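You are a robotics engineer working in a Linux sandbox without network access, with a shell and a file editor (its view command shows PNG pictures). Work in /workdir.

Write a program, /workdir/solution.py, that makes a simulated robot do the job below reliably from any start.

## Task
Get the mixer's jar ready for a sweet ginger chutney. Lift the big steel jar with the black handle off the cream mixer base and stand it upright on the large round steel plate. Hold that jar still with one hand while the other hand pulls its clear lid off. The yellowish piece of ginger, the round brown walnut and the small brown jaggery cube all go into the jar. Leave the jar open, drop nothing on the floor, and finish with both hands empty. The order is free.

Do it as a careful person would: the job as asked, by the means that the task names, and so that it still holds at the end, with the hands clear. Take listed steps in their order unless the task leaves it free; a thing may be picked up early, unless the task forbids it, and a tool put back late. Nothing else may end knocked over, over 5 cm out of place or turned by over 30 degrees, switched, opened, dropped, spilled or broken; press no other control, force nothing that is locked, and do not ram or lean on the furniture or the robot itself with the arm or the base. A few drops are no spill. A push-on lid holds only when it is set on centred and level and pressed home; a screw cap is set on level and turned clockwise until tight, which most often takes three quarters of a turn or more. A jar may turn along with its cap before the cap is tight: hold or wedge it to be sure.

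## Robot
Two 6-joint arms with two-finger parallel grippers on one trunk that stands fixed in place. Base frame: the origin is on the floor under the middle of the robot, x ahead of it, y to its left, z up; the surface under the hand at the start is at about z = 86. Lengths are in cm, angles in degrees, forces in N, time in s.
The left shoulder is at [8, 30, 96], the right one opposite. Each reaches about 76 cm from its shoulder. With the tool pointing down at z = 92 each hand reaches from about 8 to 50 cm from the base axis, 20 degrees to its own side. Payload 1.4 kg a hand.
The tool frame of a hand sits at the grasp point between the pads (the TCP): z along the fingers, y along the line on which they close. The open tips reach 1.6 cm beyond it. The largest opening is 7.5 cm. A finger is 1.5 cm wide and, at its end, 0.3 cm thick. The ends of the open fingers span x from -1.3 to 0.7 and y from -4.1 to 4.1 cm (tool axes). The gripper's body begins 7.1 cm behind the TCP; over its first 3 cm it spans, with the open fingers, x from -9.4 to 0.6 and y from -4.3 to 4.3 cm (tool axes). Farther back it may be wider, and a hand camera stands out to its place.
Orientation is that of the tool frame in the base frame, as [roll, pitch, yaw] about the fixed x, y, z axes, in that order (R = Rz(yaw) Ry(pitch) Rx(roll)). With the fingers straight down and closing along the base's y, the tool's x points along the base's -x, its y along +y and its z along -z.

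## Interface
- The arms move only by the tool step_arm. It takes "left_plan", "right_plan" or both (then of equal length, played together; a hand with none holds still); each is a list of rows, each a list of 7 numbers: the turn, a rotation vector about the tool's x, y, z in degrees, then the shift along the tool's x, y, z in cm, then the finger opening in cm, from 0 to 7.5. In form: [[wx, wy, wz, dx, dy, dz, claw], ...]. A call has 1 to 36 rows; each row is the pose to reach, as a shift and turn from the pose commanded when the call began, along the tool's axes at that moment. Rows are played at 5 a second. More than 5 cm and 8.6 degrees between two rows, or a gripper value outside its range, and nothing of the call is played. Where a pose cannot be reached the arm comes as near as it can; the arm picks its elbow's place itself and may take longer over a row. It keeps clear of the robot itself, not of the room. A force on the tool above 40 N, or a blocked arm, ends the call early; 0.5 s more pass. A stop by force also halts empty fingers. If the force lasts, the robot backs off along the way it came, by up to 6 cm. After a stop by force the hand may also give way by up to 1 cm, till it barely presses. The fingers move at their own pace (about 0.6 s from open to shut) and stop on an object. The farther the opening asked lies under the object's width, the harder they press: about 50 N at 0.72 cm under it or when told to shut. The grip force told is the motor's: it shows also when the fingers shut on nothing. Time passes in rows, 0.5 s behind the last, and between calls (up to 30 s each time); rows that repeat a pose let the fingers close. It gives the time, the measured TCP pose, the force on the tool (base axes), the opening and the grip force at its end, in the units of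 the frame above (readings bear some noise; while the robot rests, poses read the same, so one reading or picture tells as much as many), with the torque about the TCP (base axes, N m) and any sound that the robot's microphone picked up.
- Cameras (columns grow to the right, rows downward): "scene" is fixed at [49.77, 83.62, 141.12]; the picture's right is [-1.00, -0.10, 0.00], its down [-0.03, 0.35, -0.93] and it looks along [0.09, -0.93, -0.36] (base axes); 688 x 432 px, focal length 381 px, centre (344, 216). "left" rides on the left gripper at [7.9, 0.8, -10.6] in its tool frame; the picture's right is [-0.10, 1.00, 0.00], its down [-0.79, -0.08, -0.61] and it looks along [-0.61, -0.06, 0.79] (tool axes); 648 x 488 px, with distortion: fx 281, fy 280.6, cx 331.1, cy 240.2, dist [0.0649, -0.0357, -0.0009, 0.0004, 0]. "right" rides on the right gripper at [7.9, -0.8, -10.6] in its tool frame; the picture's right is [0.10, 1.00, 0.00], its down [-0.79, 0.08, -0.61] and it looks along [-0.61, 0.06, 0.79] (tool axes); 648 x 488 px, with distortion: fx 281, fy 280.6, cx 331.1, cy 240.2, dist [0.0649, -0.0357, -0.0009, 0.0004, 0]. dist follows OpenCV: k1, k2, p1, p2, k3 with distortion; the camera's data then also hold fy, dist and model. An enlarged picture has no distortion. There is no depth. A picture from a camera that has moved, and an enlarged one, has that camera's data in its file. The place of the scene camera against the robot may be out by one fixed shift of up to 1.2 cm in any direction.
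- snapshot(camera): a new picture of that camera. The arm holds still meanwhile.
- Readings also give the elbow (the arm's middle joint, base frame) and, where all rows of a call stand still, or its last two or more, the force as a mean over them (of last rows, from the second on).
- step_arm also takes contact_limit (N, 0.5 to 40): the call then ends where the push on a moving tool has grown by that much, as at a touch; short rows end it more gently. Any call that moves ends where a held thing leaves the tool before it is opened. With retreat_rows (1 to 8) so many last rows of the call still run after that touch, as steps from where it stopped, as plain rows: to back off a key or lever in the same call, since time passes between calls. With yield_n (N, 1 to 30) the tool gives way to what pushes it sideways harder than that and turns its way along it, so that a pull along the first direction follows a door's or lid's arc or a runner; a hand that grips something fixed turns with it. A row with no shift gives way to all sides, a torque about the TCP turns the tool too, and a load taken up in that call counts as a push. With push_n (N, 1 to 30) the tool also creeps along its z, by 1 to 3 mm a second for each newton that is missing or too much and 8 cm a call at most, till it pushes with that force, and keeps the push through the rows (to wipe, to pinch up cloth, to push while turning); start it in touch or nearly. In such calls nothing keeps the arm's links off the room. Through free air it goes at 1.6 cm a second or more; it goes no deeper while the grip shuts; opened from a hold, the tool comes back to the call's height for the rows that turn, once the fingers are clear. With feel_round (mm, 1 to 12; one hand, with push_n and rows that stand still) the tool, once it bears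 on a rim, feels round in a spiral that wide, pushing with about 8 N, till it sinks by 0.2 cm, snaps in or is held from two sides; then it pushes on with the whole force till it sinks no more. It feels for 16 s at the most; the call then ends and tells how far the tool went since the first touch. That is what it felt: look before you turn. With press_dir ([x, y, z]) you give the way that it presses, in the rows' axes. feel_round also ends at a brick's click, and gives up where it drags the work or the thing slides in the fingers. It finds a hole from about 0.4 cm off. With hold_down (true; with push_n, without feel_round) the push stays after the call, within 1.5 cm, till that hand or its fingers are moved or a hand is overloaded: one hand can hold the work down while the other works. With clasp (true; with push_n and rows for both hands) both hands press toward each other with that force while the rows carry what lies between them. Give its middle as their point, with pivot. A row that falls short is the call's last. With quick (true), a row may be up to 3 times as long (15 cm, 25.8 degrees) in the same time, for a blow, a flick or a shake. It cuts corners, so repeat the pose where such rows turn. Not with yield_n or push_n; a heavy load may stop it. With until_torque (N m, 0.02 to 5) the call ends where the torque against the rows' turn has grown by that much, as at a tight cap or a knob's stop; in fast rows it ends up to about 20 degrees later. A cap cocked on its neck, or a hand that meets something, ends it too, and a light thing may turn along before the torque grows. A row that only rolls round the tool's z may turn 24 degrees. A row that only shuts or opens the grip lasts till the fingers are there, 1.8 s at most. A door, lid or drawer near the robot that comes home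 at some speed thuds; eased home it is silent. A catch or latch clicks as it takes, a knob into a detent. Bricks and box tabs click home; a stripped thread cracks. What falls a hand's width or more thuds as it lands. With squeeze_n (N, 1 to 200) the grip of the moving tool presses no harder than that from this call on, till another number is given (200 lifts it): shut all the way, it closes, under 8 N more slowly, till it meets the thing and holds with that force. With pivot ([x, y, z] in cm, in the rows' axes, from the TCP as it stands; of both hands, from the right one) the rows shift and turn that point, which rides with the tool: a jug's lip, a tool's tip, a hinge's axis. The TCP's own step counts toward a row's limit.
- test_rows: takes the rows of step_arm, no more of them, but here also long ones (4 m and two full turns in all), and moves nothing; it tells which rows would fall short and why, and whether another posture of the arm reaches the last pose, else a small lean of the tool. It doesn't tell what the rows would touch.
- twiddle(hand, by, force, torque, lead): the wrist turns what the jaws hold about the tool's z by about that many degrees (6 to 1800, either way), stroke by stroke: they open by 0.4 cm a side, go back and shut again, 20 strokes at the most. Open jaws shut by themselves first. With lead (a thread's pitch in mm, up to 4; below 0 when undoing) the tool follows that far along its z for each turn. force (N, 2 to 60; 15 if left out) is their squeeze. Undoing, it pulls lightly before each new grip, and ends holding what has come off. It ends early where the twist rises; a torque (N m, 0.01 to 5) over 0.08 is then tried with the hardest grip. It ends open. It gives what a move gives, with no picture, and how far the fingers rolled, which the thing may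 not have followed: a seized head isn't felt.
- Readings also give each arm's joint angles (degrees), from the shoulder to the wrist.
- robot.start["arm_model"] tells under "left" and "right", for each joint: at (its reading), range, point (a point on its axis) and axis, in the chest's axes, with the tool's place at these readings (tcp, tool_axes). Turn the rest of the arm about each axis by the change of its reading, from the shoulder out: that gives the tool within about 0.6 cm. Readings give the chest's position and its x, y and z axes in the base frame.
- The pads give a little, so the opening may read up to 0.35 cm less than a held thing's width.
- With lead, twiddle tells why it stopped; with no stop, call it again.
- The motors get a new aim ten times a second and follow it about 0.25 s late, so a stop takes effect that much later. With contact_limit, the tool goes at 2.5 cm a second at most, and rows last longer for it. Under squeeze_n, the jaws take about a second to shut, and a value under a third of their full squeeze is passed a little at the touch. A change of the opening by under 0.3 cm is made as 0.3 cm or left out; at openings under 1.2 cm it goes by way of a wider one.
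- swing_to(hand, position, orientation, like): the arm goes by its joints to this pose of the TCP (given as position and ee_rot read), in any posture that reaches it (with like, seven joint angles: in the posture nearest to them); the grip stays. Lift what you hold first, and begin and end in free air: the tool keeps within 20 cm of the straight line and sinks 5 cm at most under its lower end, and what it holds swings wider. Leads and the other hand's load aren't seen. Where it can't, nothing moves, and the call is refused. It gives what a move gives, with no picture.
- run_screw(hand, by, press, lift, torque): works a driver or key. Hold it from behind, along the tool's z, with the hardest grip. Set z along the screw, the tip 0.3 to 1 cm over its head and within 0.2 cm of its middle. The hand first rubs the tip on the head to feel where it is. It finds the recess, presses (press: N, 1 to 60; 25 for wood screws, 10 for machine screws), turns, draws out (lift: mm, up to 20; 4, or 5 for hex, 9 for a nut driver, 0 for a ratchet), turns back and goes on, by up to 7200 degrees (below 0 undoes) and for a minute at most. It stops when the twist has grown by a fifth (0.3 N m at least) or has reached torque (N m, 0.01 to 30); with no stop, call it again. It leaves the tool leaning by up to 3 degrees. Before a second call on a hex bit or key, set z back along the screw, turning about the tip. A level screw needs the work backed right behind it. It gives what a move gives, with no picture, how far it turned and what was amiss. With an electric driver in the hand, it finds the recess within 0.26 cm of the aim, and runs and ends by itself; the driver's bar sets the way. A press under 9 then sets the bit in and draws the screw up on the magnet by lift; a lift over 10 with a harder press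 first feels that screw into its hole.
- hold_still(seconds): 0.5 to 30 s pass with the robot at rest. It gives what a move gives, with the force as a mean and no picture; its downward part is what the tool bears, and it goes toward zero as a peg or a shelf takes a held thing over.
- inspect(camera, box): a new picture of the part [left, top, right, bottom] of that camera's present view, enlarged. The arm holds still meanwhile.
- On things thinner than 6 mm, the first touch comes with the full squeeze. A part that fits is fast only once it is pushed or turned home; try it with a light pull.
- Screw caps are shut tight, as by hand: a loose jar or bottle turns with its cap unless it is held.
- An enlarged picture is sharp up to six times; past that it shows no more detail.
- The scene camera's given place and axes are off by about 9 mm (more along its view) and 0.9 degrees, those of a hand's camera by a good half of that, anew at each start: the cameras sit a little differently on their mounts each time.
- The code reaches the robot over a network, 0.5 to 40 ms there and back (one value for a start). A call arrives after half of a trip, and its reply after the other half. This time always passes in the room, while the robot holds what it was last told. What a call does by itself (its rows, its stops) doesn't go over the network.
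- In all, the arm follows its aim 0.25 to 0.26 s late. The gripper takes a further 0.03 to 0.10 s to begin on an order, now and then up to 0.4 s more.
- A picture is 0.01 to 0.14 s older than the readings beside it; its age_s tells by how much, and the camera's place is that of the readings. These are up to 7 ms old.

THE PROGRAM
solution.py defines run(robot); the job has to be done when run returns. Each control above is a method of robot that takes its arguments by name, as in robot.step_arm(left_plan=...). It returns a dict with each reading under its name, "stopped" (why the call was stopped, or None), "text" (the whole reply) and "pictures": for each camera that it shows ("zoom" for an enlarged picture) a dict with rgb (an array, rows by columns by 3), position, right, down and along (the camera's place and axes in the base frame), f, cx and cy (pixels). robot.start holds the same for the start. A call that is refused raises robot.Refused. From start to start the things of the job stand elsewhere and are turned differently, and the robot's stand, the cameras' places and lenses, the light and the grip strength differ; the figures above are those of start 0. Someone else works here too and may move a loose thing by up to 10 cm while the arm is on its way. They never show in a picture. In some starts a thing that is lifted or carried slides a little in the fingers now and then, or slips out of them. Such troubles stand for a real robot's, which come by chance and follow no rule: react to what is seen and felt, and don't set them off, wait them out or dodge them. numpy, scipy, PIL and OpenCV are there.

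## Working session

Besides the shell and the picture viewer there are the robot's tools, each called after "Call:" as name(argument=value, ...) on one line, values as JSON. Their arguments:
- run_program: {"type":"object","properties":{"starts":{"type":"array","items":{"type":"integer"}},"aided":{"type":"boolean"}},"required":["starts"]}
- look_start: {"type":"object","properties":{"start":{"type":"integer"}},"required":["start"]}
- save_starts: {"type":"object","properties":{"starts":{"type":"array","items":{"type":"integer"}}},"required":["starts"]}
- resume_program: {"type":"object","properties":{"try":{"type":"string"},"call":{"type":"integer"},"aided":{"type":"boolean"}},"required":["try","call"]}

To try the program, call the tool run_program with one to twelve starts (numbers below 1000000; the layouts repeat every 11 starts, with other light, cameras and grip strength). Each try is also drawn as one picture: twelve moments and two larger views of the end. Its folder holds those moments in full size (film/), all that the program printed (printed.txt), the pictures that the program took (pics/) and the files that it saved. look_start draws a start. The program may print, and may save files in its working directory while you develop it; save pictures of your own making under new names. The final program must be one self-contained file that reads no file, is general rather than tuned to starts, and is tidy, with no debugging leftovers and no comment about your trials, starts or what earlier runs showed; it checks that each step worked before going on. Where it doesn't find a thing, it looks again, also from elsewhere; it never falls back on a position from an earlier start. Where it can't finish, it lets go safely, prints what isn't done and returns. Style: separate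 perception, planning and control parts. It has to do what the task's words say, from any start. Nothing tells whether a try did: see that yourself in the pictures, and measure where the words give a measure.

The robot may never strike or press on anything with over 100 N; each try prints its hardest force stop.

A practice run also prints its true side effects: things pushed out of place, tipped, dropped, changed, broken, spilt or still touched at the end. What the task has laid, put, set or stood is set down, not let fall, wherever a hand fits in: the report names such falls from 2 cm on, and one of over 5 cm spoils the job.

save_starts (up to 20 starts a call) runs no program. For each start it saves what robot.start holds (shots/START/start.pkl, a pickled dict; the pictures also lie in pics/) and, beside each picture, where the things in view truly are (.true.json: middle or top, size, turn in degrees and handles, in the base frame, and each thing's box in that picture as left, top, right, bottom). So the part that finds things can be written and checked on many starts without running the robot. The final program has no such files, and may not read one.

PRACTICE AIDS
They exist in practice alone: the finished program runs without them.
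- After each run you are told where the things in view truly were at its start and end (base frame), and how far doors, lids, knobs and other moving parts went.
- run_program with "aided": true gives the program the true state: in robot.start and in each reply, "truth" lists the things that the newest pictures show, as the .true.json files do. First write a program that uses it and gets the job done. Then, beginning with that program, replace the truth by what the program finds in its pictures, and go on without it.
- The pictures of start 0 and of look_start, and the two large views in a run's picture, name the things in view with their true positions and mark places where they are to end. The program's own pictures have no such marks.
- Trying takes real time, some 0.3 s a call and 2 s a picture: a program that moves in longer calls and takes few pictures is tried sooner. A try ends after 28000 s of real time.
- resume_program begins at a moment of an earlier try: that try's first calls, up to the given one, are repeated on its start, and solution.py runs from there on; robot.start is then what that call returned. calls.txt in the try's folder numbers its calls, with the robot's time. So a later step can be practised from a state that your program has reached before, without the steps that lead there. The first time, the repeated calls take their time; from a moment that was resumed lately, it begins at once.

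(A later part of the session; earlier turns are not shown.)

```bash
cd /workdir; cat src/f_counter.py src/g_space.py
```

```text
# ======================================================================================
# Perception: the counter and what lies on it
# ======================================================================================

INGREDIENT_Z = COUNTER_Z + 1.3
INGREDIENT_HEIGHTS = {"ginger": 2.3, "walnut": 3.0, "jaggery cube": 2.2}
CUBE_SIDE = 2.0  # as its rounded edges make it look
# Typical value and spread of: the three tints, the area in cm2 and length over width.
INGREDIENT_LOOKS = {
    "ginger": ([0.085, 0.245, 0.95, 8.3, 2.0], [0.028, 0.042, 0.17, 1.9, 0.6]),
    "walnut": ([0.14, 0.195, 0.72, 8.1, 1.12], [0.025, 0.032, 0.14, 1.2, 0.13]),
    "jaggery cube": ([0.255, 0.28, 0.55, 6.1, 1.23], [0.035, 0.045, 0.16, 1.3, 0.17]),
}
LOOSE_MISFIT, STRICT_MISFIT = 18, 10
# The ginger's two flat lobes: middle, half axes, and roll, pitch and yaw of those.
GINGER_LOBES = np.array([[[0.64, -0.18, 0.5], [2.4, 1.5, 0.2], [8, 1, 10]],
                         [[-1.1, 0.43, -0.1], [1.6, 0.15, 0.8], [56, -13, -17]]])
SHAPE_GRID = lattice((4, 4, 0), 0.25)[:, :2]


@dataclass
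class Counter:
    """The counter's front edge."""
    inward: np.ndarray
    edge: float

    def depth(self, points):
        return points @ self.inward - self.edge

    def strip(self, near, far, step):
        """Points of the counter between two depths that lie about within an arm's reach."""
        points = lattice((110, 110, 0), step) @ turn(2, bearing(self.inward)).T
        points += (self.edge + near) * self.inward + COUNTER_Z * UP
        depth = self.depth(points)
        return points[(depth > near - 0.01) & (depth < far + 0.01) & (arm_distance(points) < 82)]

    def colour(self, view):
        """The counter's colour in this view, or None if it shows too little of it."""
        points = self.strip(2, 35, 2)
        colours = view.rgb[view.index(view.project(points[view.shows(points)]))].astype(np.float32)
        if len(colours) < 30:
            return None
        return np.median(colours[colours[:, 1] <= 1.6 * np.percentile(colours[:, 1], 25)], axis=0)


def tints(view, reference):
    """Per pixel, against a reference colour: log(R/G), log(G/B) and log(R)."""
    smooth = cv2.GaussianBlur(view.rgb.astype(np.float32), (0, 0), 0.9)
    red, green, blue = cv2.split(np.log((smooth + 3) / (reference + 3)))
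    return red - green, green - blue, red


def find_counter(views, things):
    """The straight line in front of the things where grey stone gives way to coloured fronts."""
    points = at_height(lattice((70, 70, 0), 1) + np.mean(things, axis=0), COUNTER_Z - 3)
    warmth = np.ma.masked_all((len(views), len(points)))
    for row, view in zip(warmth, views):
        seen = view.shows(points)
        colours = np.log(view.rgb[view.index(view.project(points[seen]))] + 10.0)
        row[seen] = colours[:, 0] - colours[:, 2]
    warmth = np.ma.median(warmth, axis=0)
    points, warmth = points[~np.ma.getmaskarray(warmth)], warmth.compressed()
    options = []
    for inward in toward(np.arange(-120, 120, 0.5)):
        last = min(thing @ inward for thing in things) - 6
        bins = np.arange(last - 50, last + 4, 0.5)
        total, count = (np.convolve(np.histogram(points @ inward, bins, weights=weights)[0],
                                    np.ones(6), "valid") for weights in (warmth, None))
        mean = total / np.maximum(count, 1)
        contrast = (mean[:-6] - mean[6:]) * np.sqrt(np.minimum(count[:-6], count[6:]))
        options.append((contrast.max(), Counter(inward, bins[contrast.argmax() + 6])))
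    return max(options, key=lambda option: option[0])[1]


def find_clutter(views, counter):
    """Points over the counter behind which no view shows bare stone, or that no view shows."""
    floor = counter.strip(4, 50, 1)
    points = floor + np.arange(1, 12)[:, None, None] * UP
    seen, busy = np.zeros((2,) + points.shape[:2])
    for view in views:
        reference = counter.colour(view)
        if reference is None:
            continue
        redness, yellowness, light = tints(view, reference)
        marked = (view.edges(1.2).max(-1) > 110) | (abs(light - 0.1) > 0.4) | (np.hypot(redness, yellowness) > 0.2)
        pixels = view.index(view.project(points))
        seen += view.clear[pixels]
        busy += view.clear[pixels] * cv2.dilate(marked.astype(np.uint8), np.ones((4, 4)))[pixels]
    standing = np.logical_and.accumulate((seen >= 3) & (busy >= 0.85 * seen))
    return points[standing & standing[1]], floor[seen[0] - busy[0] < 1]


@dataclass
class Blob:
    """A patch of one view that may be an ingredient."""
    view: View
    centre: np.ndarray
    looks: np.ndarray
    frame: np.ndarray  # two axes across the line of sight
    shape: np.ndarray  # which points of SHAPE_GRID it covers in that frame
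    trust: float  # near and steep views count most


def find_blobs(view, counter):
    """Small ochre or brown patches with a sharp outline that this view shows whole."""
    reference = counter.colour(view)
    if reference is None:
        return []
    redness, yellowness, light = colours = tints(view, reference)
    mask = ((redness + yellowness + 0.2 * light > 0.23) & (yellowness > 0.05)
            & (redness > -0.12 * light) & (light > 0.1)).astype(np.uint8)
    mask = cv2.morphologyEx(cv2.medianBlur(mask, 3), cv2.MORPH_CLOSE, np.ones((3, 3)))
    border = mask > cv2.erode(mask, np.ones((3, 3)))
    contrast = cv2.morphologyEx(light, cv2.MORPH_GRADIENT, np.ones((5, 5)))
    _, labels, boxes, _ = cv2.connectedComponentsWithStats(mask)
    blobs = []
    for label in np.flatnonzero(boxes[1:, 4] > 40) + 1:
        patch = np.nonzero(labels == label)
        rays = view.rays(np.column_stack(patch[::-1]))
        shares = (rays @ view.axes[:, 2]) ** 3 / view.focal.prod()
        sight = unit(shares @ rays)
        if view.clear[patch].mean() < 0.97 or sight[2] > -0.2:
            continue
        distance = (INGREDIENT_Z - view.position[2]) / sight[2]
        centre, area = view.position + distance * sight, shares.sum() * distance ** 2
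        if not (3 < area < 22 and counter.depth(centre) > 0 and arm_distance(centre) < 86
                and np.median(contrast[patch][border[patch]]) > 0.2):
            continue
        _, width, length = np.sqrt(abs(np.linalg.eigvalsh(np.cov(rays.T, aweights=shares))))
        looks = np.r_[[np.median(colour[patch]) for colour in colours], area, length / width]
        if looks[1] < 0.12:  # a gleam on steel or stone
            continue
        aside = unit(np.cross(sight, UP))
        frame = np.array([aside, np.cross(sight, aside)])
        shape = labels[view.index(view.project(centre + SHAPE_GRID @ frame))] == label
        blobs.append(Blob(view, centre, looks, frame, shape, (30 * sight[2] / distance) ** 2))
    return blobs


def group_blobs(views, counter):
    """The blobs of all the views, in one group for each spot."""
    groups = []
    blobs = sorted((blob for view in views for blob in find_blobs(view, counter)), key=lambda blob: -blob.trust)
    while blobs:
        close = np.array([level_length(blob.centre - blobs[0].centre) < 2.2 for blob in blobs])
        groups.append(list(itertools.compress(blobs, close)))
        blobs = list(itertools.compress(blobs, ~close))
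    return groups


def misfit(name, blobs):
    typical, spread = INGREDIENT_LOOKS[name]
    looks = np.average([blob.looks for blob in blobs], 0, [blob.trust for blob in blobs])
    return (((looks - typical) / spread) ** 2).sum()


def name_groups(groups, names, cost, limit):
    """The likeliest group of blobs for each name; a name that fits none is left out."""
    options = [[(limit, None)] + [(cost(name, group), i) for i, group in enumerate(groups)]
               for name in names]

    def total(choice):
        taken = [i for _, i in choice if i is not None]
        return sum(price for price, _ in choice) if len(set(taken)) == len(taken) else np.inf

    best = min(itertools.product(*options), key=total)
    return {name: groups[i] for name, (_, i) in zip(names, best) if i is not None}


def ginger_shapes(projections, shifts):
    """Which points of the shifted SHAPE_GRID the ginger covers, for each projection."""
    covered = False
    for middle, half_axes, angles in GINGER_LOBES:
        spread = projections @ Rotation.from_euler("xyz", angles, True).as_matrix() * half_axes
        away = SHAPE_GRID + (shifts - projections @ middle)[:, None]
        covered |= (away @ np.linalg.inv(spread @ np.swapaxes(spread, 1, 2)) * away).sum(-1) < 1
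    return covered


def ginger_pose(blobs):
    """The ginger's yaw, on whichever side it lies, and its middle as the first blob shows it."""
    yaw, roll = combinations(np.arange(-180, 180, 6), (0, 90, 180, 270))
    score, middles = 0.0, []
    for blob in blobs:
        projections = blob.frame @ turn(2, yaw) @ turn(0, roll)
        shapes = ginger_shapes(projections, 0)
        shifts = shapes @ SHAPE_GRID / shapes.sum(1, keepdims=True)
        shapes = ginger_shapes(projections, shifts)
        overlap = (shapes & blob.shape).sum(1) / (shapes | blob.shape).sum(1)
        score += np.sqrt(blob.trust) * (overlap - 0.1 * (roll != 0))
        middles.append(blob.centre - shifts @ blob.frame)
    return yaw[score.argmax()], middles[0][score.argmax()]


def cube_outline(eye, yaw):
    half_axes = turn(2, yaw).T * CUBE_SIDE / 2
    half_axes *= np.sign(half_axes @ eye)[:, None]
    return joined(stroke(near - far - 0.75 * along, near - far + 0.75 * along, 6)
                  for along, near, far in itertools.permutations(half_axes))


def cube_pose(blob):
    """The jaggery cube's yaw and middle, by its edges, as its colour fades on shaded faces."""
    view, yaws = blob.view, np.arange(0, 90, 6)
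    places = blob.centre + lattice((0.8, 0.8, 0), 0.1)[:, :2] @ blob.frame
    support = np.array([edge_support(view, cube_outline(view.position - blob.centre, yaw),
                                     blob.centre, places, FINE / 2)[0] for yaw in yaws])
    best_yaw, best_place = np.unravel_index(support.argmax(), support.shape)
    return yaws[best_yaw], places[best_place]


class Piece:
    """An ingredient on the counter, placed by the first of its blobs and turned by all."""

    def __init__(self, name, blobs):
        self.blobs = blobs[:5]
        if name == "ginger":
            self.yaw, middle = ginger_pose(self.blobs)
        elif name == "jaggery cube":
            self.yaw, middle = cube_pose(blobs[0])
        else:
            self.yaw, middle = 0, blobs[0].centre
        view = blobs[0].view
        self.centre = view.on_plane(view.project(middle), COUNTER_Z + INGREDIENT_HEIGHTS[name] / 2)


def find_glimpses(views, counter, names):
    """Places at which just one of the views shows what may be one of the named ingredients."""
    return [group[0].centre for group in group_blobs(views, counter)
            if len(group) == 1 and any(misfit(name, group) < LOOSE_MISFIT for name in names)]


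def find_pieces(views, counter, names, limit):
    """Those of the named ingredients that at least two of the views show."""
    groups = [group for group in group_blobs(views, counter) if len(group) > 1]
    return {name: Piece(name, blobs)
            for name, blobs in name_groups(groups, names, misfit, limit).items()}


def track_pieces(view, counter, pieces):
    """Those of the known pieces that one view shows, where they were or not far from there."""
    def cost(name, blobs):
        old = pieces[name].centre
        shift = level_length(blobs[0].centre - old)
        place_seen = view.shows(old + lattice((3, 3, 0), 3)).all()
        if shift > (16 if place_seen else 3):
            return np.inf
        return misfit(name, blobs) + min(12, (shift / 1.2) ** 2)

    found = {}
    groups = [[blob] for blob in find_blobs(view, counter)]
    for name, blobs in name_groups(groups, list(pieces), cost, 28).items():
        found[name] = Piece(name, blobs + pieces[name].blobs)
        if level_length(found[name].centre - pieces[name].centre) > SAME_PLACE:
            found[name] = Piece(name, blobs)
    return found

# ======================================================================================
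# Planning: free space
#
# Every obstacle is an upright ring: x, y, inner radius, outer radius, bottom, top.
# ======================================================================================

CAMERA_SEAT = np.array([7.9, 0.0, -10.6])
CAMERA_TILT = 37.6  # the camera looks this much above the fingers' direction
CAMERA_HALF_ANGLE = 38
ARM_RADII = np.repeat([4.5, 3.8, 4.2], [10, 5, 1])
ARMS_APART = 2.5  # the robot lets its arms come no nearer to each other


class Setback(Exception):
    """A step can't be planned or didn't work out."""


def ring(foot, inner, outer, low, high):
    return [foot[0], foot[1], inner, outer, foot[2] + low, foot[2] + high]


def lid_rings(foot, knob=True):
    rings = [ring(foot, 0, LID_RADIUS, 0, 1.2)]
    return rings + [ring(foot, 0, 4, 0, 2.1), ring(foot, 0, KNOB_RADIUS, 0, LID_HEIGHT)] * knob


def handle_rings(jar):
    out = toward(jar.yaw)
    rings = [ring(jar.foot + HANDLE_REACH * out, 0, HANDLE_RADIUS, HANDLE_LOW, HANDLE_HIGH + 0.5)]
    return rings + [ring(jar.foot + reach * out, 0, HANDLE_RADIUS, height - 0.8, height + 0.8)
                    for reach in (7.4, 8.6, 9.8) for height in (HANDLE_LOW, HANDLE_HIGH)]


def piece_balls(name, piece):
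    """Balls (x, y, z, radius) that enclose an ingredient."""
    spread, radius = ((-1.9, 0, 1.9), 1.5) if name == "ginger" else ((0,), 1.8)
    return np.array([[*(piece.centre + shift * toward(piece.yaw)), radius] for shift in spread])


def disc_balls(foot, radius, height):
    """Small balls around the rim of a level disc."""
    rim = foot + (radius - 0.5) * toward(np.arange(0, 360, 20.0)) + (height + 0.5) * UP
    return np.column_stack([rim, np.full(len(rim), 0.5)])


@dataclass
class Load:
    """A thing in a hand, in the frame of the tool."""
    name: str
    foot: np.ndarray
    balls: np.ndarray
    radius: float
    pitch: float  # the tool's pitch at which the thing is level
    origin: np.ndarray  # where its foot was taken up

    def pivoted(self, pitch):
        change = tool_axes(0, self.pitch).T @ tool_axes(0, pitch)
        balls = np.column_stack([self.balls[:, :3] @ change, self.balls[:, 3]])
        return replace(self, foot=self.foot @ change, balls=balls, pitch=pitch)


def taken_up(name, foot, balls, pose):
    tcp, tool = pose
    radius = (level_length(balls[:, :3] - foot) + balls[:, 3]).max()
    balls = np.column_stack([(balls[:, :3] - tcp) @ tool, balls[:, 3]])
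    return Load(name, (foot - tcp) @ tool, balls, radius, pitch_of(tool), foot)


def lid_load(foot, pose):
    return taken_up("lid", foot, disc_balls(foot, LID_RADIUS, 0), pose)


def jar_load(jar, pose):
    circles = (JAR_FOOT_RADIUS, 0), (6.1, 4), (6.4, 9), (LID_RADIUS, JAR_HEIGHT)
    return taken_up("jar", jar.foot, np.vstack([disc_balls(jar.foot, *circle) for circle in circles]), pose)


def gripper_balls(gap):
    """Balls that stand for the fingers, the gripper's body, its camera and the wrist."""
    balls = []
    for z in np.arange(1.6, -7.5, -1):
        back = np.interp(z, [-5, -3.7, -2.1, -0.2, 1.6], [-9.4, -6, -3.4, -1.5, -0.5])
        thickness = np.interp(z, [-5, -0.5, 1.6], [2.8, 0.7, 0.3])
        balls += [(x, side * (gap / 2 + y), z, 0) for x in (0.6, (0.6 + back) / 2, back)
                  for y in (0, thickness) for side in (1, -1)]
    balls += [(x, y, z, 2.4) for x in (-1.6, -4.4, -7.2) for y in (-2.1, 2.1) for z in (-9.4, -12)]
    balls += [(*CAMERA_SEAT + [0.6, 0, -0.8], 2.2), (5.5, 0, -11.5, 1.2), (2.5, 0, -11.5, 1.2)]
    return np.array(balls + [(*-WRIST_TO_TCP, 4.0)])


def arm_balls(hand, q, on_tool):
    """Centres (..., n, 3) and radii of the balls on the tool and of those along the arm."""
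    origins, axes, tcp, tool = chain(hand, q)
    wrist_motor = origins[..., 4:5, :] + 6 * axes[..., 4:5, :]
    shares = np.linspace(0, 1, 5)[:, None]
    links = [origins[..., j, None, :] * (1 - shares) + origins[..., j + 1, None, :] * shares
             for j in (1, 2, 3)]
    centres = tcp[..., None, :] + on_tool[:, :3] @ np.swapaxes(tool, -1, -2)
    return np.concatenate([centres, *links, wrist_motor], -2), np.r_[on_tool[:, 3], ARM_RADII]


def posed_arm(hand, q, gap):
    return arm_balls(hand, q, gripper_balls(gap))


def between_arms(one, other):
    return (np.linalg.norm(one[0][:, None] - other[0], axis=-1) - one[1][:, None] - other[1]).min()


@dataclass
class Scene:
    """What is known about the counter and the things on it."""
    counter: Counter
    mixer: np.ndarray
    plate: np.ndarray
    jar: Jar
    lid: np.ndarray = None  # its foot, when it lies loose
    pieces: dict = field(default_factory=dict)
    clutter: np.ndarray = field(default_factory=lambda: np.zeros((0, 3)))
    doubtful: np.ndarray = field(default_factory=lambda: np.zeros((0, 3)))

    @property
    def lid_foot(self):
        return self.jar.foot + JAR_HEIGHT * UP if self.jar.lidded else self.lid

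    def jar_on_plate(self):
        return not self.jar.seated and level_length(self.jar.foot - self.plate) < 6

    def unexplained(self, points):
        """Those of the points that belong to none of the known things."""
        known = [(self.mixer, 17), (self.plate, 15)] + [(piece.centre, 6) for piece in self.pieces.values()]
        known += [(self.lid, 10)] * (self.lid is not None)
        return points[np.all([level_length(points - place) > radius for place, radius in known], axis=0)]

    def rings(self, skip):
        """Obstacles for the known things, without the parts named in skip."""
        foot = self.jar.foot
        parts = {
            "mixer": [ring(self.mixer, 0, 12.3, 0, 9), ring(self.mixer, 0, 10.5, 0, 12),
                      ring(self.mixer, 0, 8.5, 0, 15), ring(self.mixer, 0, 5.8, 0, 16.4)],
            "plate": [ring(self.plate, 11.4, 12.5, 0, PLATE_HEIGHT)],
            "jar": [ring(foot, 0, 5.5, 0, 4), ring(foot, 5.9, 6.3, 4, 10),
                    ring(foot, 6.2, JAR_RADIUS, 10, JAR_HEIGHT)],
            "handle": handle_rings(self.jar) if self.jar.yaw is not None else [ring(foot, 0, 12, 4, 15)]}
        if self.lid_foot is not None:
            parts["lid"] = lid_rings(self.lid_foot, "knob" not in skip)
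        for name, piece in self.pieces.items():
            parts[name] = [ring(ball, 0, ball[3], -1.3, 1.3) for ball in piece_balls(name, piece)]
        return np.array([row for name, rows in parts.items() if name not in skip for row in rows])


class Space:
    """The room that one arm has, with what it carries, while the other arm stands still."""

    def __init__(self, scene, hand, gap, other=None, skip=(), load=None):
        self.hand, self.counter, self.load = hand, scene.counter, load
        carried = load.balls if load else np.zeros((0, 4))
        if load:
            skip = [*skip, load.name] + ["handle", "lid"] * (load.name == "jar")
        self.on_tool = np.vstack([carried, gripper_balls(gap)])
        self.rings = scene.rings(skip)
        self.clutter = cKDTree(scene.clutter) if len(scene.clutter) and "clutter" not in skip else None
        self.other = other
        # Fingers and what they carry may come down to the counter; the rest has to stay off it.
        self.may_touch = np.r_[np.ones(len(carried)), gripper_balls(gap)[:, 3] == 0, np.zeros(len(ARM_RADII))]

    def clearance(self, q):
        """Distance to the nearest obstacle for each row of joint angles; far below 0 for NaN."""
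        q = np.asarray(q)
        result = np.full(q.shape[:-1], -99.0)
        valid = np.isfinite(q).all(-1)
        if valid.any():
            batches = np.array_split(q[valid], valid.sum() // 300 + 1)
            result[valid] = np.concatenate([self._clearance(batch) for batch in batches])
        return result

    def _clearance(self, q):
        centres, radii = arm_balls(self.hand, q, self.on_tool)
        z = centres[..., 2]
        room = z - COUNTER_Z + 2.5 * self.may_touch
        for x, y, inner, outer, low, high in self.rings:
            radius = level_length(centres - [x, y, 0])
            across, along = np.maximum(inner - radius, radius - outer), np.maximum(low - z, z - high)
            room = np.minimum(room, np.hypot(across.clip(0), along.clip(0)) + np.maximum(across, along).clip(None, 0))
        if self.clutter:
            room = np.minimum(room, self.clutter.query(centres, distance_upper_bound=9)[0])
        if self.other:
            for radius in np.unique(self.other[1]):
                balls = cKDTree(self.other[0][self.other[1] == radius])
                room = np.minimum(room, balls.query(centres, distance_upper_bound=18)[0] - radius - ARMS_APART)
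        return (room - radii).min(-1)

    def passable(self, path, margins, least_depth=0.0):
        """Whether a path keeps its margins and, with a load, stays over the counter."""
        if (self.clearance(path) < margins).any():
            return False
        return not self.load or self.counter.depth(forward(self.hand, path)[0]).min() > least_depth

    def route(self, start, goal, margin=2.5):
        """A short path in joint space that keeps off the obstacles as far as its ends allow."""
        ends = np.array([start, goal])
        end_room = self.clearance(ends) - 0.3
        tcp, tool = forward(self.hand, ends)
        least_depth = min(2, self.counter.depth(tcp).min() - 1)
        shifts = [rise * UP - back * unit(at_height(tcp - ARM_BASE[self.hand], 0))
                  for rise, back in ((4, 0), (10, 2), (18, 6), (2, 8), (8, 16))]
        chance = np.random.default_rng(0)
        scatter = chance.uniform(0, 1, (120, 1)) * (goal - start) + start
        scatter += chance.normal([0, -15, 5, 0, 0, 0], [12, 15, 18, 18, 15, 8], (120, 6))
        nodes = np.vstack([ends] + [inverse(self.hand, tcp + shift, tool, 2) for shift in shifts]
                          + [np.clip(scatter, JOINT_LOW + 6, JOINT_HIGH - 6)])
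        nodes = nodes[np.r_[True, True, self.clearance(nodes[2:]) > margin]]
        weights = np.array([1, 1, 0.8, 0.45, 0.3, 0.2])  # cm of travel per degree, roughly
        lengths = np.linalg.norm((nodes[:, None] - nodes) * weights, axis=-1) + 3
        checked = {}
        while len(checked) < 400:
            _, previous = dijkstra(lengths, indices=0, return_predecessors=True)
            order = [1]
            while order[0] > 0:
                order.insert(0, previous[order[0]])
            if order[0] < 0:
                break
            legs = list(zip(order, order[1:]))
            for a, b in legs:
                if (a, b) not in checked:
                    leg = checked[a, b] = np.linspace(nodes[a], nodes[b], int(lengths[a, b] / 1.2))
                    away = np.linalg.norm((leg[:, None] - ends) * weights, axis=-1)
                    if not self.passable(leg, np.minimum(margin, (end_room + 0.06 * away).min(1)), least_depth):
                        lengths[a, b] = lengths[b, a] = np.inf
                        break
            else:
                return np.vstack([checked[leg] for leg in legs])
        raise Setback(f"the {self.hand} arm has no free way")


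def straight(hand, start, end, count=12):
    """Joint path (NaN where out of reach) on which the tool goes straight between two poses."""
    shares = np.linspace(0, 1, count)[:, None]
    twist = Rotation.from_matrix(end[1] @ start[1].T).as_rotvec()
    return inverse(hand, start[0] + shares * (end[0] - start[0]),
                   Rotation.from_rotvec(shares * twist).as_matrix() @ start[1])
```

```bash
cd /workdir; cat src/h_plan.py src/i_control.py
```

```text
# ======================================================================================
# Planning: where to look, grip and let go
# ======================================================================================

HANDLE_OPENING, KNOB_OPENING = 4.1, 7.0
HANDLE_GRIP_HEIGHT = 7.9
# Angles between the fingers and the handle's plane. Held square, the jar's weight can't turn it.
CARRYING_ANGLES, HOLDING_ANGLES = (90,), (50, 60, 70, 80, 90)
KNOB_ROOT = 2.3  # height on the lid at which the fingertips meet its dome
FINGER_CORNER = np.array([0.6, 0.0, 1.6])  # the lowest point of a pitched finger
HOVER = 4.5  # how far over its seat or the plate the jar is carried
MOST_OFF_CENTRE = 3.4  # how far from the plate's middle the jar may be stood, for reach


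@dataclass
class Move:
    """A working pose of one hand, with the joint path on which it is approached."""
    hand: str
    approach: np.ndarray
    cost: float

    @property
    def joints(self):
        return self.approach[-1]

    @property
    def pose(self):
        return forward(self.hand, self.joints)


def cheapest(options):
    return min(filter(None, options), key=lambda option: option.cost, default=None)


def required(plan, purpose):
    if plan is None:
        raise Setback(f"found no way to {purpose}")
    return plan


def strain(q):
    """Cost of postures near the joints' ends; infinite where out of reach."""
    slack = np.minimum(q - JOINT_LOW, JOINT_HIGH - q)
    return np.nan_to_num((((16 - slack).clip(0) / 8) ** 2).sum(-1), nan=np.inf)


def best_move(space, tcp, tool, cost, standoffs, least_room, good_room=2.0):
    """The cheapest of the poses that can be approached in a straight line from a standoff."""
    q = inverse(space.hand, tcp, tool, 5)
    cost = cost + strain(q)
    tcp, best = np.broadcast_to(tcp, q.shape[:-1] + (3,)), None
    order = np.argsort(cost)[:np.isfinite(cost).sum()]
    for batch in np.array_split(order, len(order) // 25 + 1):
        if best and cost[batch[0]] >= best.cost:
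            break
        batch = batch[space.clearance(q[batch]) >= least_room]
        for rank, standoff in enumerate(standoffs if len(batch) else ()):
            line = np.linspace(1, 0, 9)[:, None] * np.broadcast_to(standoff, tcp.shape)[batch, None]
            paths = inverse(space.hand, tcp[batch, None] + line, tool[batch, None], 3)
            room = space.clearance(paths).min(1)
            total = np.where(room < least_room, np.inf, cost[batch] + 0.3 * rank + 2 * (good_room - room).clip(0) ** 2)
            if total.min() < (best.cost if best else np.inf):
                best = Move(space.hand, paths[total.argmin()], total.min())
    return best


def plan_look(space, target, framing, aside):
    """A pose from which the camera sees the target past the fingers and past the other things."""
    distance, elevation, size = framing
    radial = bearing(target - ARM_BASE[space.hand])
    swing, rise, reach = combinations(np.arange(-45, 46, 15), elevation + np.array([-24, -16, -8, 0, 10, 20]),
                                      distance * np.array([0.8, 1, 1.25, 1.55, 1.9]))
    eyes = target - reach[:, None] * tool_axes(radial + swing, rise)[..., 2]
    off_axis = CAMERA_HALF_ANGLE - np.degrees(size / reach)
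    tool = tool_axes(radial + swing, rise - off_axis + CAMERA_TILT)
    sight = eyes[:, None] + np.linspace(0, 1, 20)[:, None] * (target - eyes)[:, None]
    blocked = np.zeros(len(eyes), bool)
    for x, y, _, outer, _, high in space.rings:
        if high > COUNTER_Z + 3.5 and level_length(target - [x, y, 0]) > outer + 0.5 and outer > 2:
            blocked |= ((level_length(sight - [x, y, 0]) < outer + 1) & (sight[..., 2] < high + 1)).any(1)
    cost = (((swing - aside) / 20) ** 2 + ((rise - elevation) / 12) ** 2 + (np.log(reach / distance) / 0.2) ** 2
            + 30 * blocked)
    return best_move(space, eyes - tool @ CAMERA_SEAT, tool, cost, [np.zeros(3)], 3.0)


def plan_handle_grip(scene, hand, carrying, other=None):
    """A grip on the handle's bar, with one finger through the loop, to carry or to hold the jar."""
    jar = scene.jar
    side, angle, pitch = combinations((1, -1), CARRYING_ANGLES if carrying else HOLDING_ANGLES, (14, 18, 24))
    tool = tool_axes(jar.yaw + 180 + side * angle, pitch)
    tcp = jar.foot + (HANDLE_REACH + 0.2) * toward(jar.yaw) + HANDLE_GRIP_HEIGHT * UP + 0.6 * tool[..., 2]
    cost = ((angle - 88) / 18) ** 2 + ((pitch - 19) / 5) ** 2
    if carrying:
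        cost += strain(inverse(hand, tcp + HOVER * UP, tool, 5))
    return best_move(Space(scene, hand, HANDLE_OPENING, other), tcp, tool, cost, [-8 * tool[..., 2]], 0.1, 1.0)


def plan_carrying_grips(scene):
    return list(filter(None, (plan_handle_grip(scene, hand, carrying=True) for hand in HANDS)))


def knob_poses(scene, heading, pitch):
    """Poses with the fingers' lowest corners on the lid's dome, a little past the knob's middle."""
    tool = tool_axes(heading, pitch)
    return scene.lid_foot + KNOB_ROOT * UP + 0.4 * toward(heading) - tool @ FINGER_CORNER, tool


def knob_standoffs(heading):
    return [3 * UP - 6 * toward(heading), 1.5 * UP - 7 * toward(heading)]


def plan_knob_grip(scene, hand, other=None):
    swing, pitch = combinations(np.arange(-60, 61, 15), np.arange(0, 61, 5))
    heading = bearing(scene.jar.foot - ARM_BASE[hand]) + swing
    return best_move(Space(scene, hand, KNOB_OPENING, other, ["knob"]), *knob_poses(scene, heading, pitch),
                     (swing / 50) ** 2 + ((pitch - 30) / 15) ** 2, knob_standoffs(heading), 0.6, 1.0)


@dataclass
class Opening:
    holder: str
    cost: float


def plan_opening(scene):
    """One hand on the handle and the other on the knob, for the jar as it stands."""
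    options = []
    for holder in HANDS:
        hold = plan_handle_grip(scene, holder, carrying=False)
        holding = hold and posed_arm(holder, hold.joints, 2 * HANDLE_RADIUS)
        pull = hold and plan_knob_grip(scene, OTHER[holder], holding)
        if pull:
            room = between_arms(holding, posed_arm(pull.hand, pull.approach[0], KNOB_OPENING))
            options.append(Opening(holder, hold.cost + pull.cost + (max(0, 7 - room) / 1.5) ** 2))
    return cheapest(options)


def with_jar(scene, **changes):
    return replace(scene, jar=replace(scene.jar, **changes))


def carry_path(scene, grip, foot, swing):
    """Joint path that lifts the jar, turns it by swing and stands it on foot; None if blocked."""
    start, (tcp, tool) = scene.jar.foot, grip.pose
    high = (start[2] if scene.jar.seated else foot[2]) + HOVER
    turns = turn(2, np.r_[np.zeros(5), np.linspace(0, swing, 25), np.full(13, swing)])
    space = Space(scene, grip.hand, 2, load=jar_load(scene.jar, grip.pose))
    for nearer in (3, 7, 0):
        corner = at_height(foot, high) + nearer * toward(bearing(ARM_BASE[grip.hand] - foot))
        feet = np.vstack([np.linspace(start, at_height(start, high), 5), np.linspace(at_height(start, high), corner, 25),
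                          np.linspace(corner, foot + HOVER * UP, 12), foot])
        path = inverse(grip.hand, feet + turns @ (tcp - start), turns @ tool, 2)
        if np.isfinite(path).all() and space.passable(path[4:], np.r_[np.full(38, 0.6), 0], -10):
            return path
    return None


@dataclass
class Transfer:
    hand: str
    rise: np.ndarray  # joint path straight up
    carry: np.ndarray  # joint path on to HOVER above the goal
    goal: Jar


def plan_transfer(scene, grips):
    """Which of the grips takes the jar to where on the plate, so that it can be opened there."""
    inward = bearing(sum(ARM_BASE.values()) / 2 - scene.plate)
    swings, best, least_cost = np.arange(-165, 181, 15.0), None, np.inf
    for share, angle in ((0, 0), (0.5, -22), (0.5, 22), (1, -22), (1, 22), (1, 100), (1, -100),
                         (1.3, -12), (1.3, 12)):
        if least_cost < 4 + 2.4 * share ** 2:
            break
        foot = at_height(scene.plate, PLATE_FLOOR_Z) + share * MOST_OFF_CENTRE * toward(inward + angle)
        goals = [replace(scene.jar, foot=foot, yaw=scene.jar.yaw + swing, seated=False) for swing in swings]
        openings = [plan_opening(replace(scene, jar=goal)) for goal in goals]
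        direct = np.array([opening.cost if opening else 60 for opening in openings])
        after_turning = (direct + 12 + abs(wrap(swings - swings[:, None])) / 45).min(1)
        cost = np.minimum(direct, after_turning) + 2.4 * share ** 2 + (swings / 90) ** 2
        for grip in grips:
            tcp, tool = grip.pose
            ends = inverse(grip.hand, foot + turn(2, swings) @ (tcp - scene.jar.foot), turn(2, swings) @ tool, 5)
            total = cost + grip.cost + strain(ends)
            for i in np.argsort(total):
                path = carry_path(scene, grip, foot, swings[i]) if total[i] < least_cost else None
                if path is not None:
                    best, least_cost = Transfer(grip.hand, path[:5], path[5:-1], goals[i]), total[i]
    return best


def wanted_swing(scene, planner):
    """The turn of the jar about its axis after which the planner does best; None if none helps."""
    swings = np.arange(-180, 180, 15.0)
    plans = [planner(with_jar(scene, yaw=scene.jar.yaw + swing)) for swing in swings]
    cost = np.array([plan.cost if plan else 30 for plan in plans])
    cost = cost + 0.15 * (np.roll(cost, 1) + np.roll(cost, -1)) + abs(swings) / 60
    return swings[cost.argmin()] if any(plans) else None


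@dataclass
class Stroke:
    """A pose at which the hand takes hold, and the joint path along which it then works."""
    grip: Move
    path: np.ndarray
    amount: float
    cost: float


def plan_twist(scene, hand, swing, other):
    """A stroke that turns the standing jar by its knob, by as much of swing as the wrist allows."""
    gripping = Space(scene, hand, KNOB_OPENING, other, ["knob"])
    turning = Space(scene, hand, KNOB_OPENING, other, ["knob", "handle"])
    middle, pitch = combinations(np.arange(-60, 61, 10), np.arange(-5, 76, 10))
    for amount in swing / np.array([1, 2, 3, 4, 6]):
        heading = bearing(scene.jar.foot - ARM_BASE[hand]) + middle[:, None] + amount * np.linspace(-0.5, 0.5, 9)
        tcp, tool = knob_poses(scene, heading, pitch[:, None])
        paths = inverse(hand, tcp, tool, 5)
        cost = np.where(turning.clearance(paths[:, ::4]).min(1) > 0.5, strain(paths).max(1), np.inf)
        grip = best_move(gripping, tcp[:, 0], tool[:, 0], cost + (middle / 60) ** 2 + ((pitch - 30) / 50) ** 2,
                         knob_standoffs(heading[:, 0]), 0.5, 1.0)
        if grip:
            (start, axes), turns = grip.pose, turn(2, np.linspace(0, amount, 40))
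            path = inverse(hand, scene.lid_foot + turns @ (start - scene.lid_foot), turns @ axes)
            return Stroke(grip, path, amount, grip.cost + 3 * swing / amount)
    return None


def plan_rest(scene, hand, load, other):
    """Where to put a held thing down: on bare counter, clear of the ways to the ingredients."""
    spots = scene.counter.strip(load.radius + 2, 26, 2)
    in_the_way = np.vstack([scene.clutter, scene.plate, scene.mixer,
                            *(disc_balls(place, 13, 0)[:, :3] for place in (scene.plate, scene.mixer))])
    room = cKDTree(in_the_way[:, :2]).query(spots[:, :2])[0] - max(load.radius, 6)
    for piece in scene.pieces.values():
        base = ARM_BASE[nearer_hand(piece.centre)]
        length = max(8, level_length(piece.centre - base) - 45)
        lane = piece.centre + np.linspace(0, length, 12)[:, None] * toward(bearing(base - piece.centre))
        room = np.minimum(room, level_length(spots[:, None] - lane).min(1) - load.radius - 5)
    unseen = (level_length(spots[:, None] - scene.doubtful) < load.radius + 2).sum(1)
    cost = (((5 - room).clip(0) / 2) ** 2 + 3 * np.sqrt(unseen) + level_length(spots - load.origin) / 25
            + ((12 - scene.counter.depth(spots)).clip(0) / 3) ** 2)
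    heading = bearing(spots - ARM_BASE[hand])
    tool = tool_axes(heading, load.pitch)
    return best_move(Space(scene, hand, KNOB_OPENING, other, load=load), spots - tool @ load.foot, tool, cost,
                     [7 * UP, 7 * UP - 3 * toward(heading)], 0.2, 1.2)


def plan_pick(scene, hand, name, other):
    """A grip across an ingredient, with the fingertips just over what it lies on."""
    piece = scene.pieces[name]
    swing, pitch, short = combinations(np.arange(-110, 111, 10), (38, 42, 46, 52, 60, 70, 80), (0, 0.5))
    heading = bearing(piece.centre - ARM_BASE[hand]) + swing
    cost = (swing / 70) ** 2 + ((pitch - 56) / 20) ** 2 + 5 * short
    floor = PLATE_FLOOR_Z if level_length(piece.centre - scene.plate) < PLATE_RADIUS else COUNTER_Z
    # How far the tips go past the piece's centre, so that the pads' middle line runs through it.
    past = (INGREDIENT_HEIGHTS[name] / 2 - 0.2) / np.tan(np.radians(pitch)) - 0.65 / np.sin(np.radians(pitch))
    if name == "ginger":
        askew = abs(wrap(heading - piece.yaw, 180))
        cost += np.where(askew > 32, np.inf, (askew / 14) ** 2)
    elif name == "jaggery cube":
        askew = abs(wrap(heading - piece.yaw, 90))
        cost += (askew / 20) ** 2
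        past += 0.5 - askew / 60  # flat on two faces, a deeper grip holds better
    tool = tool_axes(heading, pitch)
    tcp = at_height(piece.centre, floor + 0.1) + (past - short)[:, None] * toward(heading) - tool @ FINGER_CORNER
    return best_move(Space(scene, hand, WIDE_OPEN, other, [name]), tcp, tool, cost,
                     [8 * UP - 2 * toward(heading), 7 * UP - 4 * toward(heading), 6 * UP - 6 * toward(heading)], 0.1, 1.5)


def plan_rake(scene, hand, name, other):
    """A stroke of the shut fingers, laid flat on an ingredient, that draws it nearer."""
    piece = scene.pieces[name]
    space = Space(scene, hand, 0, other, [name])
    radial = bearing(piece.centre - ARM_BASE[hand])
    options = []
    for angle, length in itertools.product((0, 25, -25, 50, -50), (10, 6)):
        shift = -length * toward(radial + angle)
        track = piece.centre + np.linspace(0.3, 1, 6)[:, None] * shift
        room = (level_length(track[:, None, :2] - space.rings[:, :2]) - space.rings[:, 3]).min()
        if room < 2.5 or scene.counter.depth(track[-1]) < 6:
            continue
        swing, pitch, roll = combinations((-15, -4, 4, 15), (24, 28, 34), (90, -90))
        grip = best_move(space, at_height(piece.centre, COUNTER_Z + 2.2) + 1.2 * toward(radial + swing),
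                         tool_axes(radial + swing, pitch, roll), (swing / 15) ** 2 + ((pitch - 32) / 8) ** 2,
                         [5 * UP - back * toward(radial) for back in (1, 2.5)], 0.5)
        if grip:
            tcp, tool = grip.pose
            path = straight(hand, (tcp, tool), (tcp + shift, tool))
            if space.passable(path, 0.5):
                options.append(Stroke(grip, path, length, grip.cost + (angle / 30) ** 2 - length / 3 + max(0, 6 - room)))
    return cheapest(options)


def plan_release(scene, hand, load, opening, other):
    """The deepest pose in the open jar's mouth at which the fingers can let a thing go."""
    foot, carried = scene.jar.foot, load.balls
    swing, pitch, ahead, height = combinations((-30, 0, 30), np.arange(5, 71, 5), np.arange(-3, 3.1), np.arange(9, 18.1))
    heading = bearing(foot - ARM_BASE[hand]) + swing
    tcp, tool = foot + ahead[:, None] * toward(heading) + height[:, None] * UP, tool_axes(heading, pitch)
    thing = tcp[:, None] + carried[:, :3] @ np.swapaxes(tool, 1, 2)
    outmost = (level_length(thing - foot) + carried[:, 3]).max(1)
    lift = (foot[2] + JAR_HEIGHT + 2 - (thing[..., 2] - carried[:, 3]).min(1)).clip(0.5)[:, None]
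    cost = np.where(outmost > 5.5, np.inf, height + (swing / 40) ** 2 + (outmost - 4).clip(0) ** 2)
    return best_move(Space(scene, hand, opening, other, load=load), tcp, tool, cost,
                     [lift * UP, lift * (UP - 0.5 * toward(heading))], 0.8, 1.6)


# ======================================================================================
# Control
# ======================================================================================

FRICTION = np.array([0.25, 0.4, 0.3, 0.37, 0.35, 0.3])  # degrees by which a joint trails its command
ELBOW_READING = 3  # its place among the seven joint angles that the robot reports
BRISK, STEADY, GENTLE = 3.5, 2.2, 1.1  # cm per row
HARD_SQUEEZE, LIGHT_SQUEEZE, LOOSE_SQUEEZE = 200, 15, 4


def eased(hand, path, pace):
    """Joint angles, one set for each row, that run through a path with a soft start and end."""
    tcp, tool = forward(hand, path)
    turns = np.degrees(Rotation.from_matrix(np.swapaxes(tool[:-1], 1, 2) @ tool[1:]).magnitude())
    efforts = np.max([np.linalg.norm(np.diff(tcp, axis=0), axis=1), turns / 1.8,
                      abs(np.diff(path, axis=0)).max(1) / 3], axis=0)
    travel = np.r_[0, np.cumsum(efforts + 1e-6)]
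    rows = np.arange(1, np.ceil(travel[-1] / pace) + 4)
    speeds = np.r_[np.minimum(4, np.minimum(rows, rows[::-1])), 0]
    stations = travel[-1] * np.cumsum(speeds) / speeds.sum()
    return np.column_stack([np.interp(stations, travel, angles) for angles in path.T])


class Arm:
    """Steers one soft arm by true joint angles, allowing for its offsets, load and friction."""

    def __init__(self, robot, hand, calibration, readings):
        self.robot, self.hand, self.calibration = robot, hand, calibration
        self.readings, self.partner = readings, None  # both arms share their readings
        self.claw = self.opening = WIDE_OPEN
        self.lift, self.lift_point = 0.0, np.zeros(3)  # upward force, and where in the tool frame
        self.way_out = None  # from a grip back into free air, in the tool frame
        self.load = None
        self._start_afresh()
        self._adrift = False

    def _start_afresh(self):
        """Tell from the readings alone what the robot has been commanded."""
        self._command = self.read_joints + self._torque(self.read_joints, self.lift) / STIFFNESS
        self._commanded_pose = forward(self.hand, self._command) if self.lift else self._read_pose
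        self._trim, self._adrift = np.zeros(6), True
        self.relax()

    def regain_bearings(self):
        """After a move that ended early, command a whole pose, as rows only count from the last."""
        if self._adrift:
            tcp, tool = forward(self.hand, self._command.clip(JOINT_LOW, JOINT_HIGH))
            posture = list(self.readings[f"{self.hand}_joint angles"])
            posture[ELBOW_READING] = max(posture[ELBOW_READING], 3 * STRAIGHT_ELBOW)
            self._call(self.robot.swing_to, hand=self.hand, position=(tcp - READING_OFFSET).tolist(),
                       orientation=Rotation.from_matrix(tool).as_euler("xyz", degrees=True).tolist(),
                       like=posture)
            self._commanded_pose, self._adrift = (tcp, tool), False

    def _call(self, control, **arguments):
        try:
            self.readings.update(control(**arguments))
        except self.robot.Refused as refusal:
            self.relax()
            raise Setback(f"a move of the {self.hand} arm was refused: {refusal}") from refusal

    @property
    def _read_pose(self):
        return (self.readings[f"{self.hand}_position"] + READING_OFFSET,
                Rotation.from_euler("xyz", self.readings[f"{self.hand}_ee_rot"], degrees=True).as_matrix())

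    @property
    def read_joints(self):
        return inverse(self.hand, *self._read_pose, None)

    @property
    def joints(self):
        q = self.read_joints
        return q + self.calibration.joint_error(self.hand, q, -self._torque(q, self.lift) / 100)

    @property
    def pose(self):
        return forward(self.hand, self.joints)

    @property
    def gap(self):
        return self.readings[f"{self.hand}_finger_gap"]

    @property
    def carrying(self):
        return self.load is not None and self.gap > 0.5

    @property
    def balls(self):
        return posed_arm(self.hand, self.joints, self.gap)

    def _torque(self, q, lift):
        tcp, tool = forward(self.hand, q)
        return lever_arms(self.hand, q, tcp + tool @ self.lift_point)[..., 2] * lift

    def follow(self, path, pace=BRISK, lift=None, **options):
        """Go along a joint path, while the upward force changes evenly to lift."""
        lifts = np.linspace(self.lift, self.lift if lift is None else lift, len(path) + 1)[1:]
        torque, directions = self._torque(path, lifts[:, None]), []
        for change in np.diff(np.vstack([self.aim, path]), axis=0):
            self._direction = np.clip(self._direction + change / 0.1, -1, 1)
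            directions.append(self._direction)
        commands = (path - self.calibration.joint_error(self.hand, path, -torque / 100)
                    + torque / STIFFNESS + FRICTION * directions + self._trim)
        commands = np.vstack([self._command, commands.clip(JOINT_LOW, JOINT_HIGH)])
        commands = eased(self.hand, commands, pace)
        self.aim, self.lift = path[-1], lifts[-1]
        for first in range(0, len(commands), 36):
            self._play(commands[first:first + 36], options)

    def _play(self, commands, options):
        tcp, tool = forward(self.hand, commands)
        origin, axes = self._commanded_pose
        rows = np.column_stack([Rotation.from_matrix(axes.T @ tool).as_rotvec(degrees=True),
                                (tcp - origin) @ axes, np.full(len(tcp), self.claw)])
        self._call(self.robot.step_arm, **{f"{self.hand}_plan": rows.tolist()}, **options)
        self._command, self._commanded_pose = commands[-1], (tcp[-1], tool[-1])
        if self.readings["stopped"]:
            for arm in (self, self.partner):  # a stop ends the push of both arms
                arm.lift = max(arm.lift, 0.0) if arm.carrying else 0.0
                arm._start_afresh()
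            raise Setback(f"the {self.hand} arm was stopped: {self.readings['stopped']}")
        if "out of reach" in self.readings["text"]:
            self._start_afresh()
            if self.readings[f"{self.hand}_joint angles"][ELBOW_READING] < STRAIGHT_ELBOW:
                self.regain_bearings()
            raise Setback(f"the {self.hand} arm fell short")

    def stay(self, **options):
        self.follow(np.tile(self.aim, (4, 1)), STEADY, **options)

    @property
    def miss(self):
        return np.linalg.norm(forward(self.hand, self.aim)[0] - self.pose[0])

    def settle(self, tolerance=0.3):
        """Trim the command for what friction doesn't explain, until the tool stands as aimed."""
        for _ in range(3):
            if self.miss < tolerance:
                break
            error = self.aim - self.joints
            lag = FRICTION * self._direction + error
            self._trim += (lag - lag.clip(-FRICTION, FRICTION)) * min(1, 2 / self.miss)
            self._direction = (lag / FRICTION).clip(-1, 1) + 2 * np.sign(error) * (abs(error) > 0.1)
            self.stay()

    def relax(self):
        """Aim where the tool stands, so that it no longer strains against what it holds."""
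        self.aim, self._direction = self.joints, np.zeros(6)

    def slide(self, shift, pace=GENTLE):
        """Shift the tool in a straight line, as far as the arm reaches."""
        tcp, tool = forward(self.hand, self.aim)
        line = tcp + np.linspace(0, 1, 12)[:, None] * shift
        self.follow(inverse(self.hand, line, tool, None).clip(JOINT_LOW, JOINT_HIGH), pace)

    def open(self, opening):
        if opening != self.claw:
            self.claw = self.opening = opening
            self.stay()

    def close_in(self, move, tolerance=2.2):
        """Follow a move's approach from its standoff, and note the way back."""
        tcp, tool = move.pose
        self.way_out = (forward(self.hand, move.approach[0])[0] - tcp) @ tool
        self.follow(move.approach, GENTLE)
        self.check_arrival(tolerance)

    def check_arrival(self, tolerance):
        if self.miss > tolerance:
            self.relax()
            raise Setback(f"something is in the way of the {self.hand} hand")

    def grip(self, what, widths, squeeze=HARD_SQUEEZE):
        self.claw = 0.0
        self.stay(squeeze_n=squeeze)
        self.check_grip(what, widths)

    def check_grip(self, what, widths):
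        if not widths[0] < self.gap < widths[1]:
            raise Setback(f"the {self.hand} hand doesn't hold the {what}")

    def loosen(self, press):
        """Ease the grip on a thing that rests on something, so that it settles flat."""
        with contextlib.suppress(Setback):  # it may leave the fingers now
            self.stay(lift=-press, squeeze_n=LOOSE_SQUEEZE)

    def let_go(self):
        """Leave the held thing to what it rests on, open the fingers and back away."""
        self._trim = np.zeros(6)
        if self.lift:
            self.stay(lift=0.0)
        self.relax()
        self.load = None
        self.open(self.opening)
        way_out, self.way_out = self.way_out, None
        if way_out is not None:
            self.slide(self.pose[1] @ way_out)

    def snapshot(self):
        picture = self.robot.snapshot(camera=self.hand)["pictures"][self.hand]
        return View(picture, self.hand, self.read_joints, self.gap)
```

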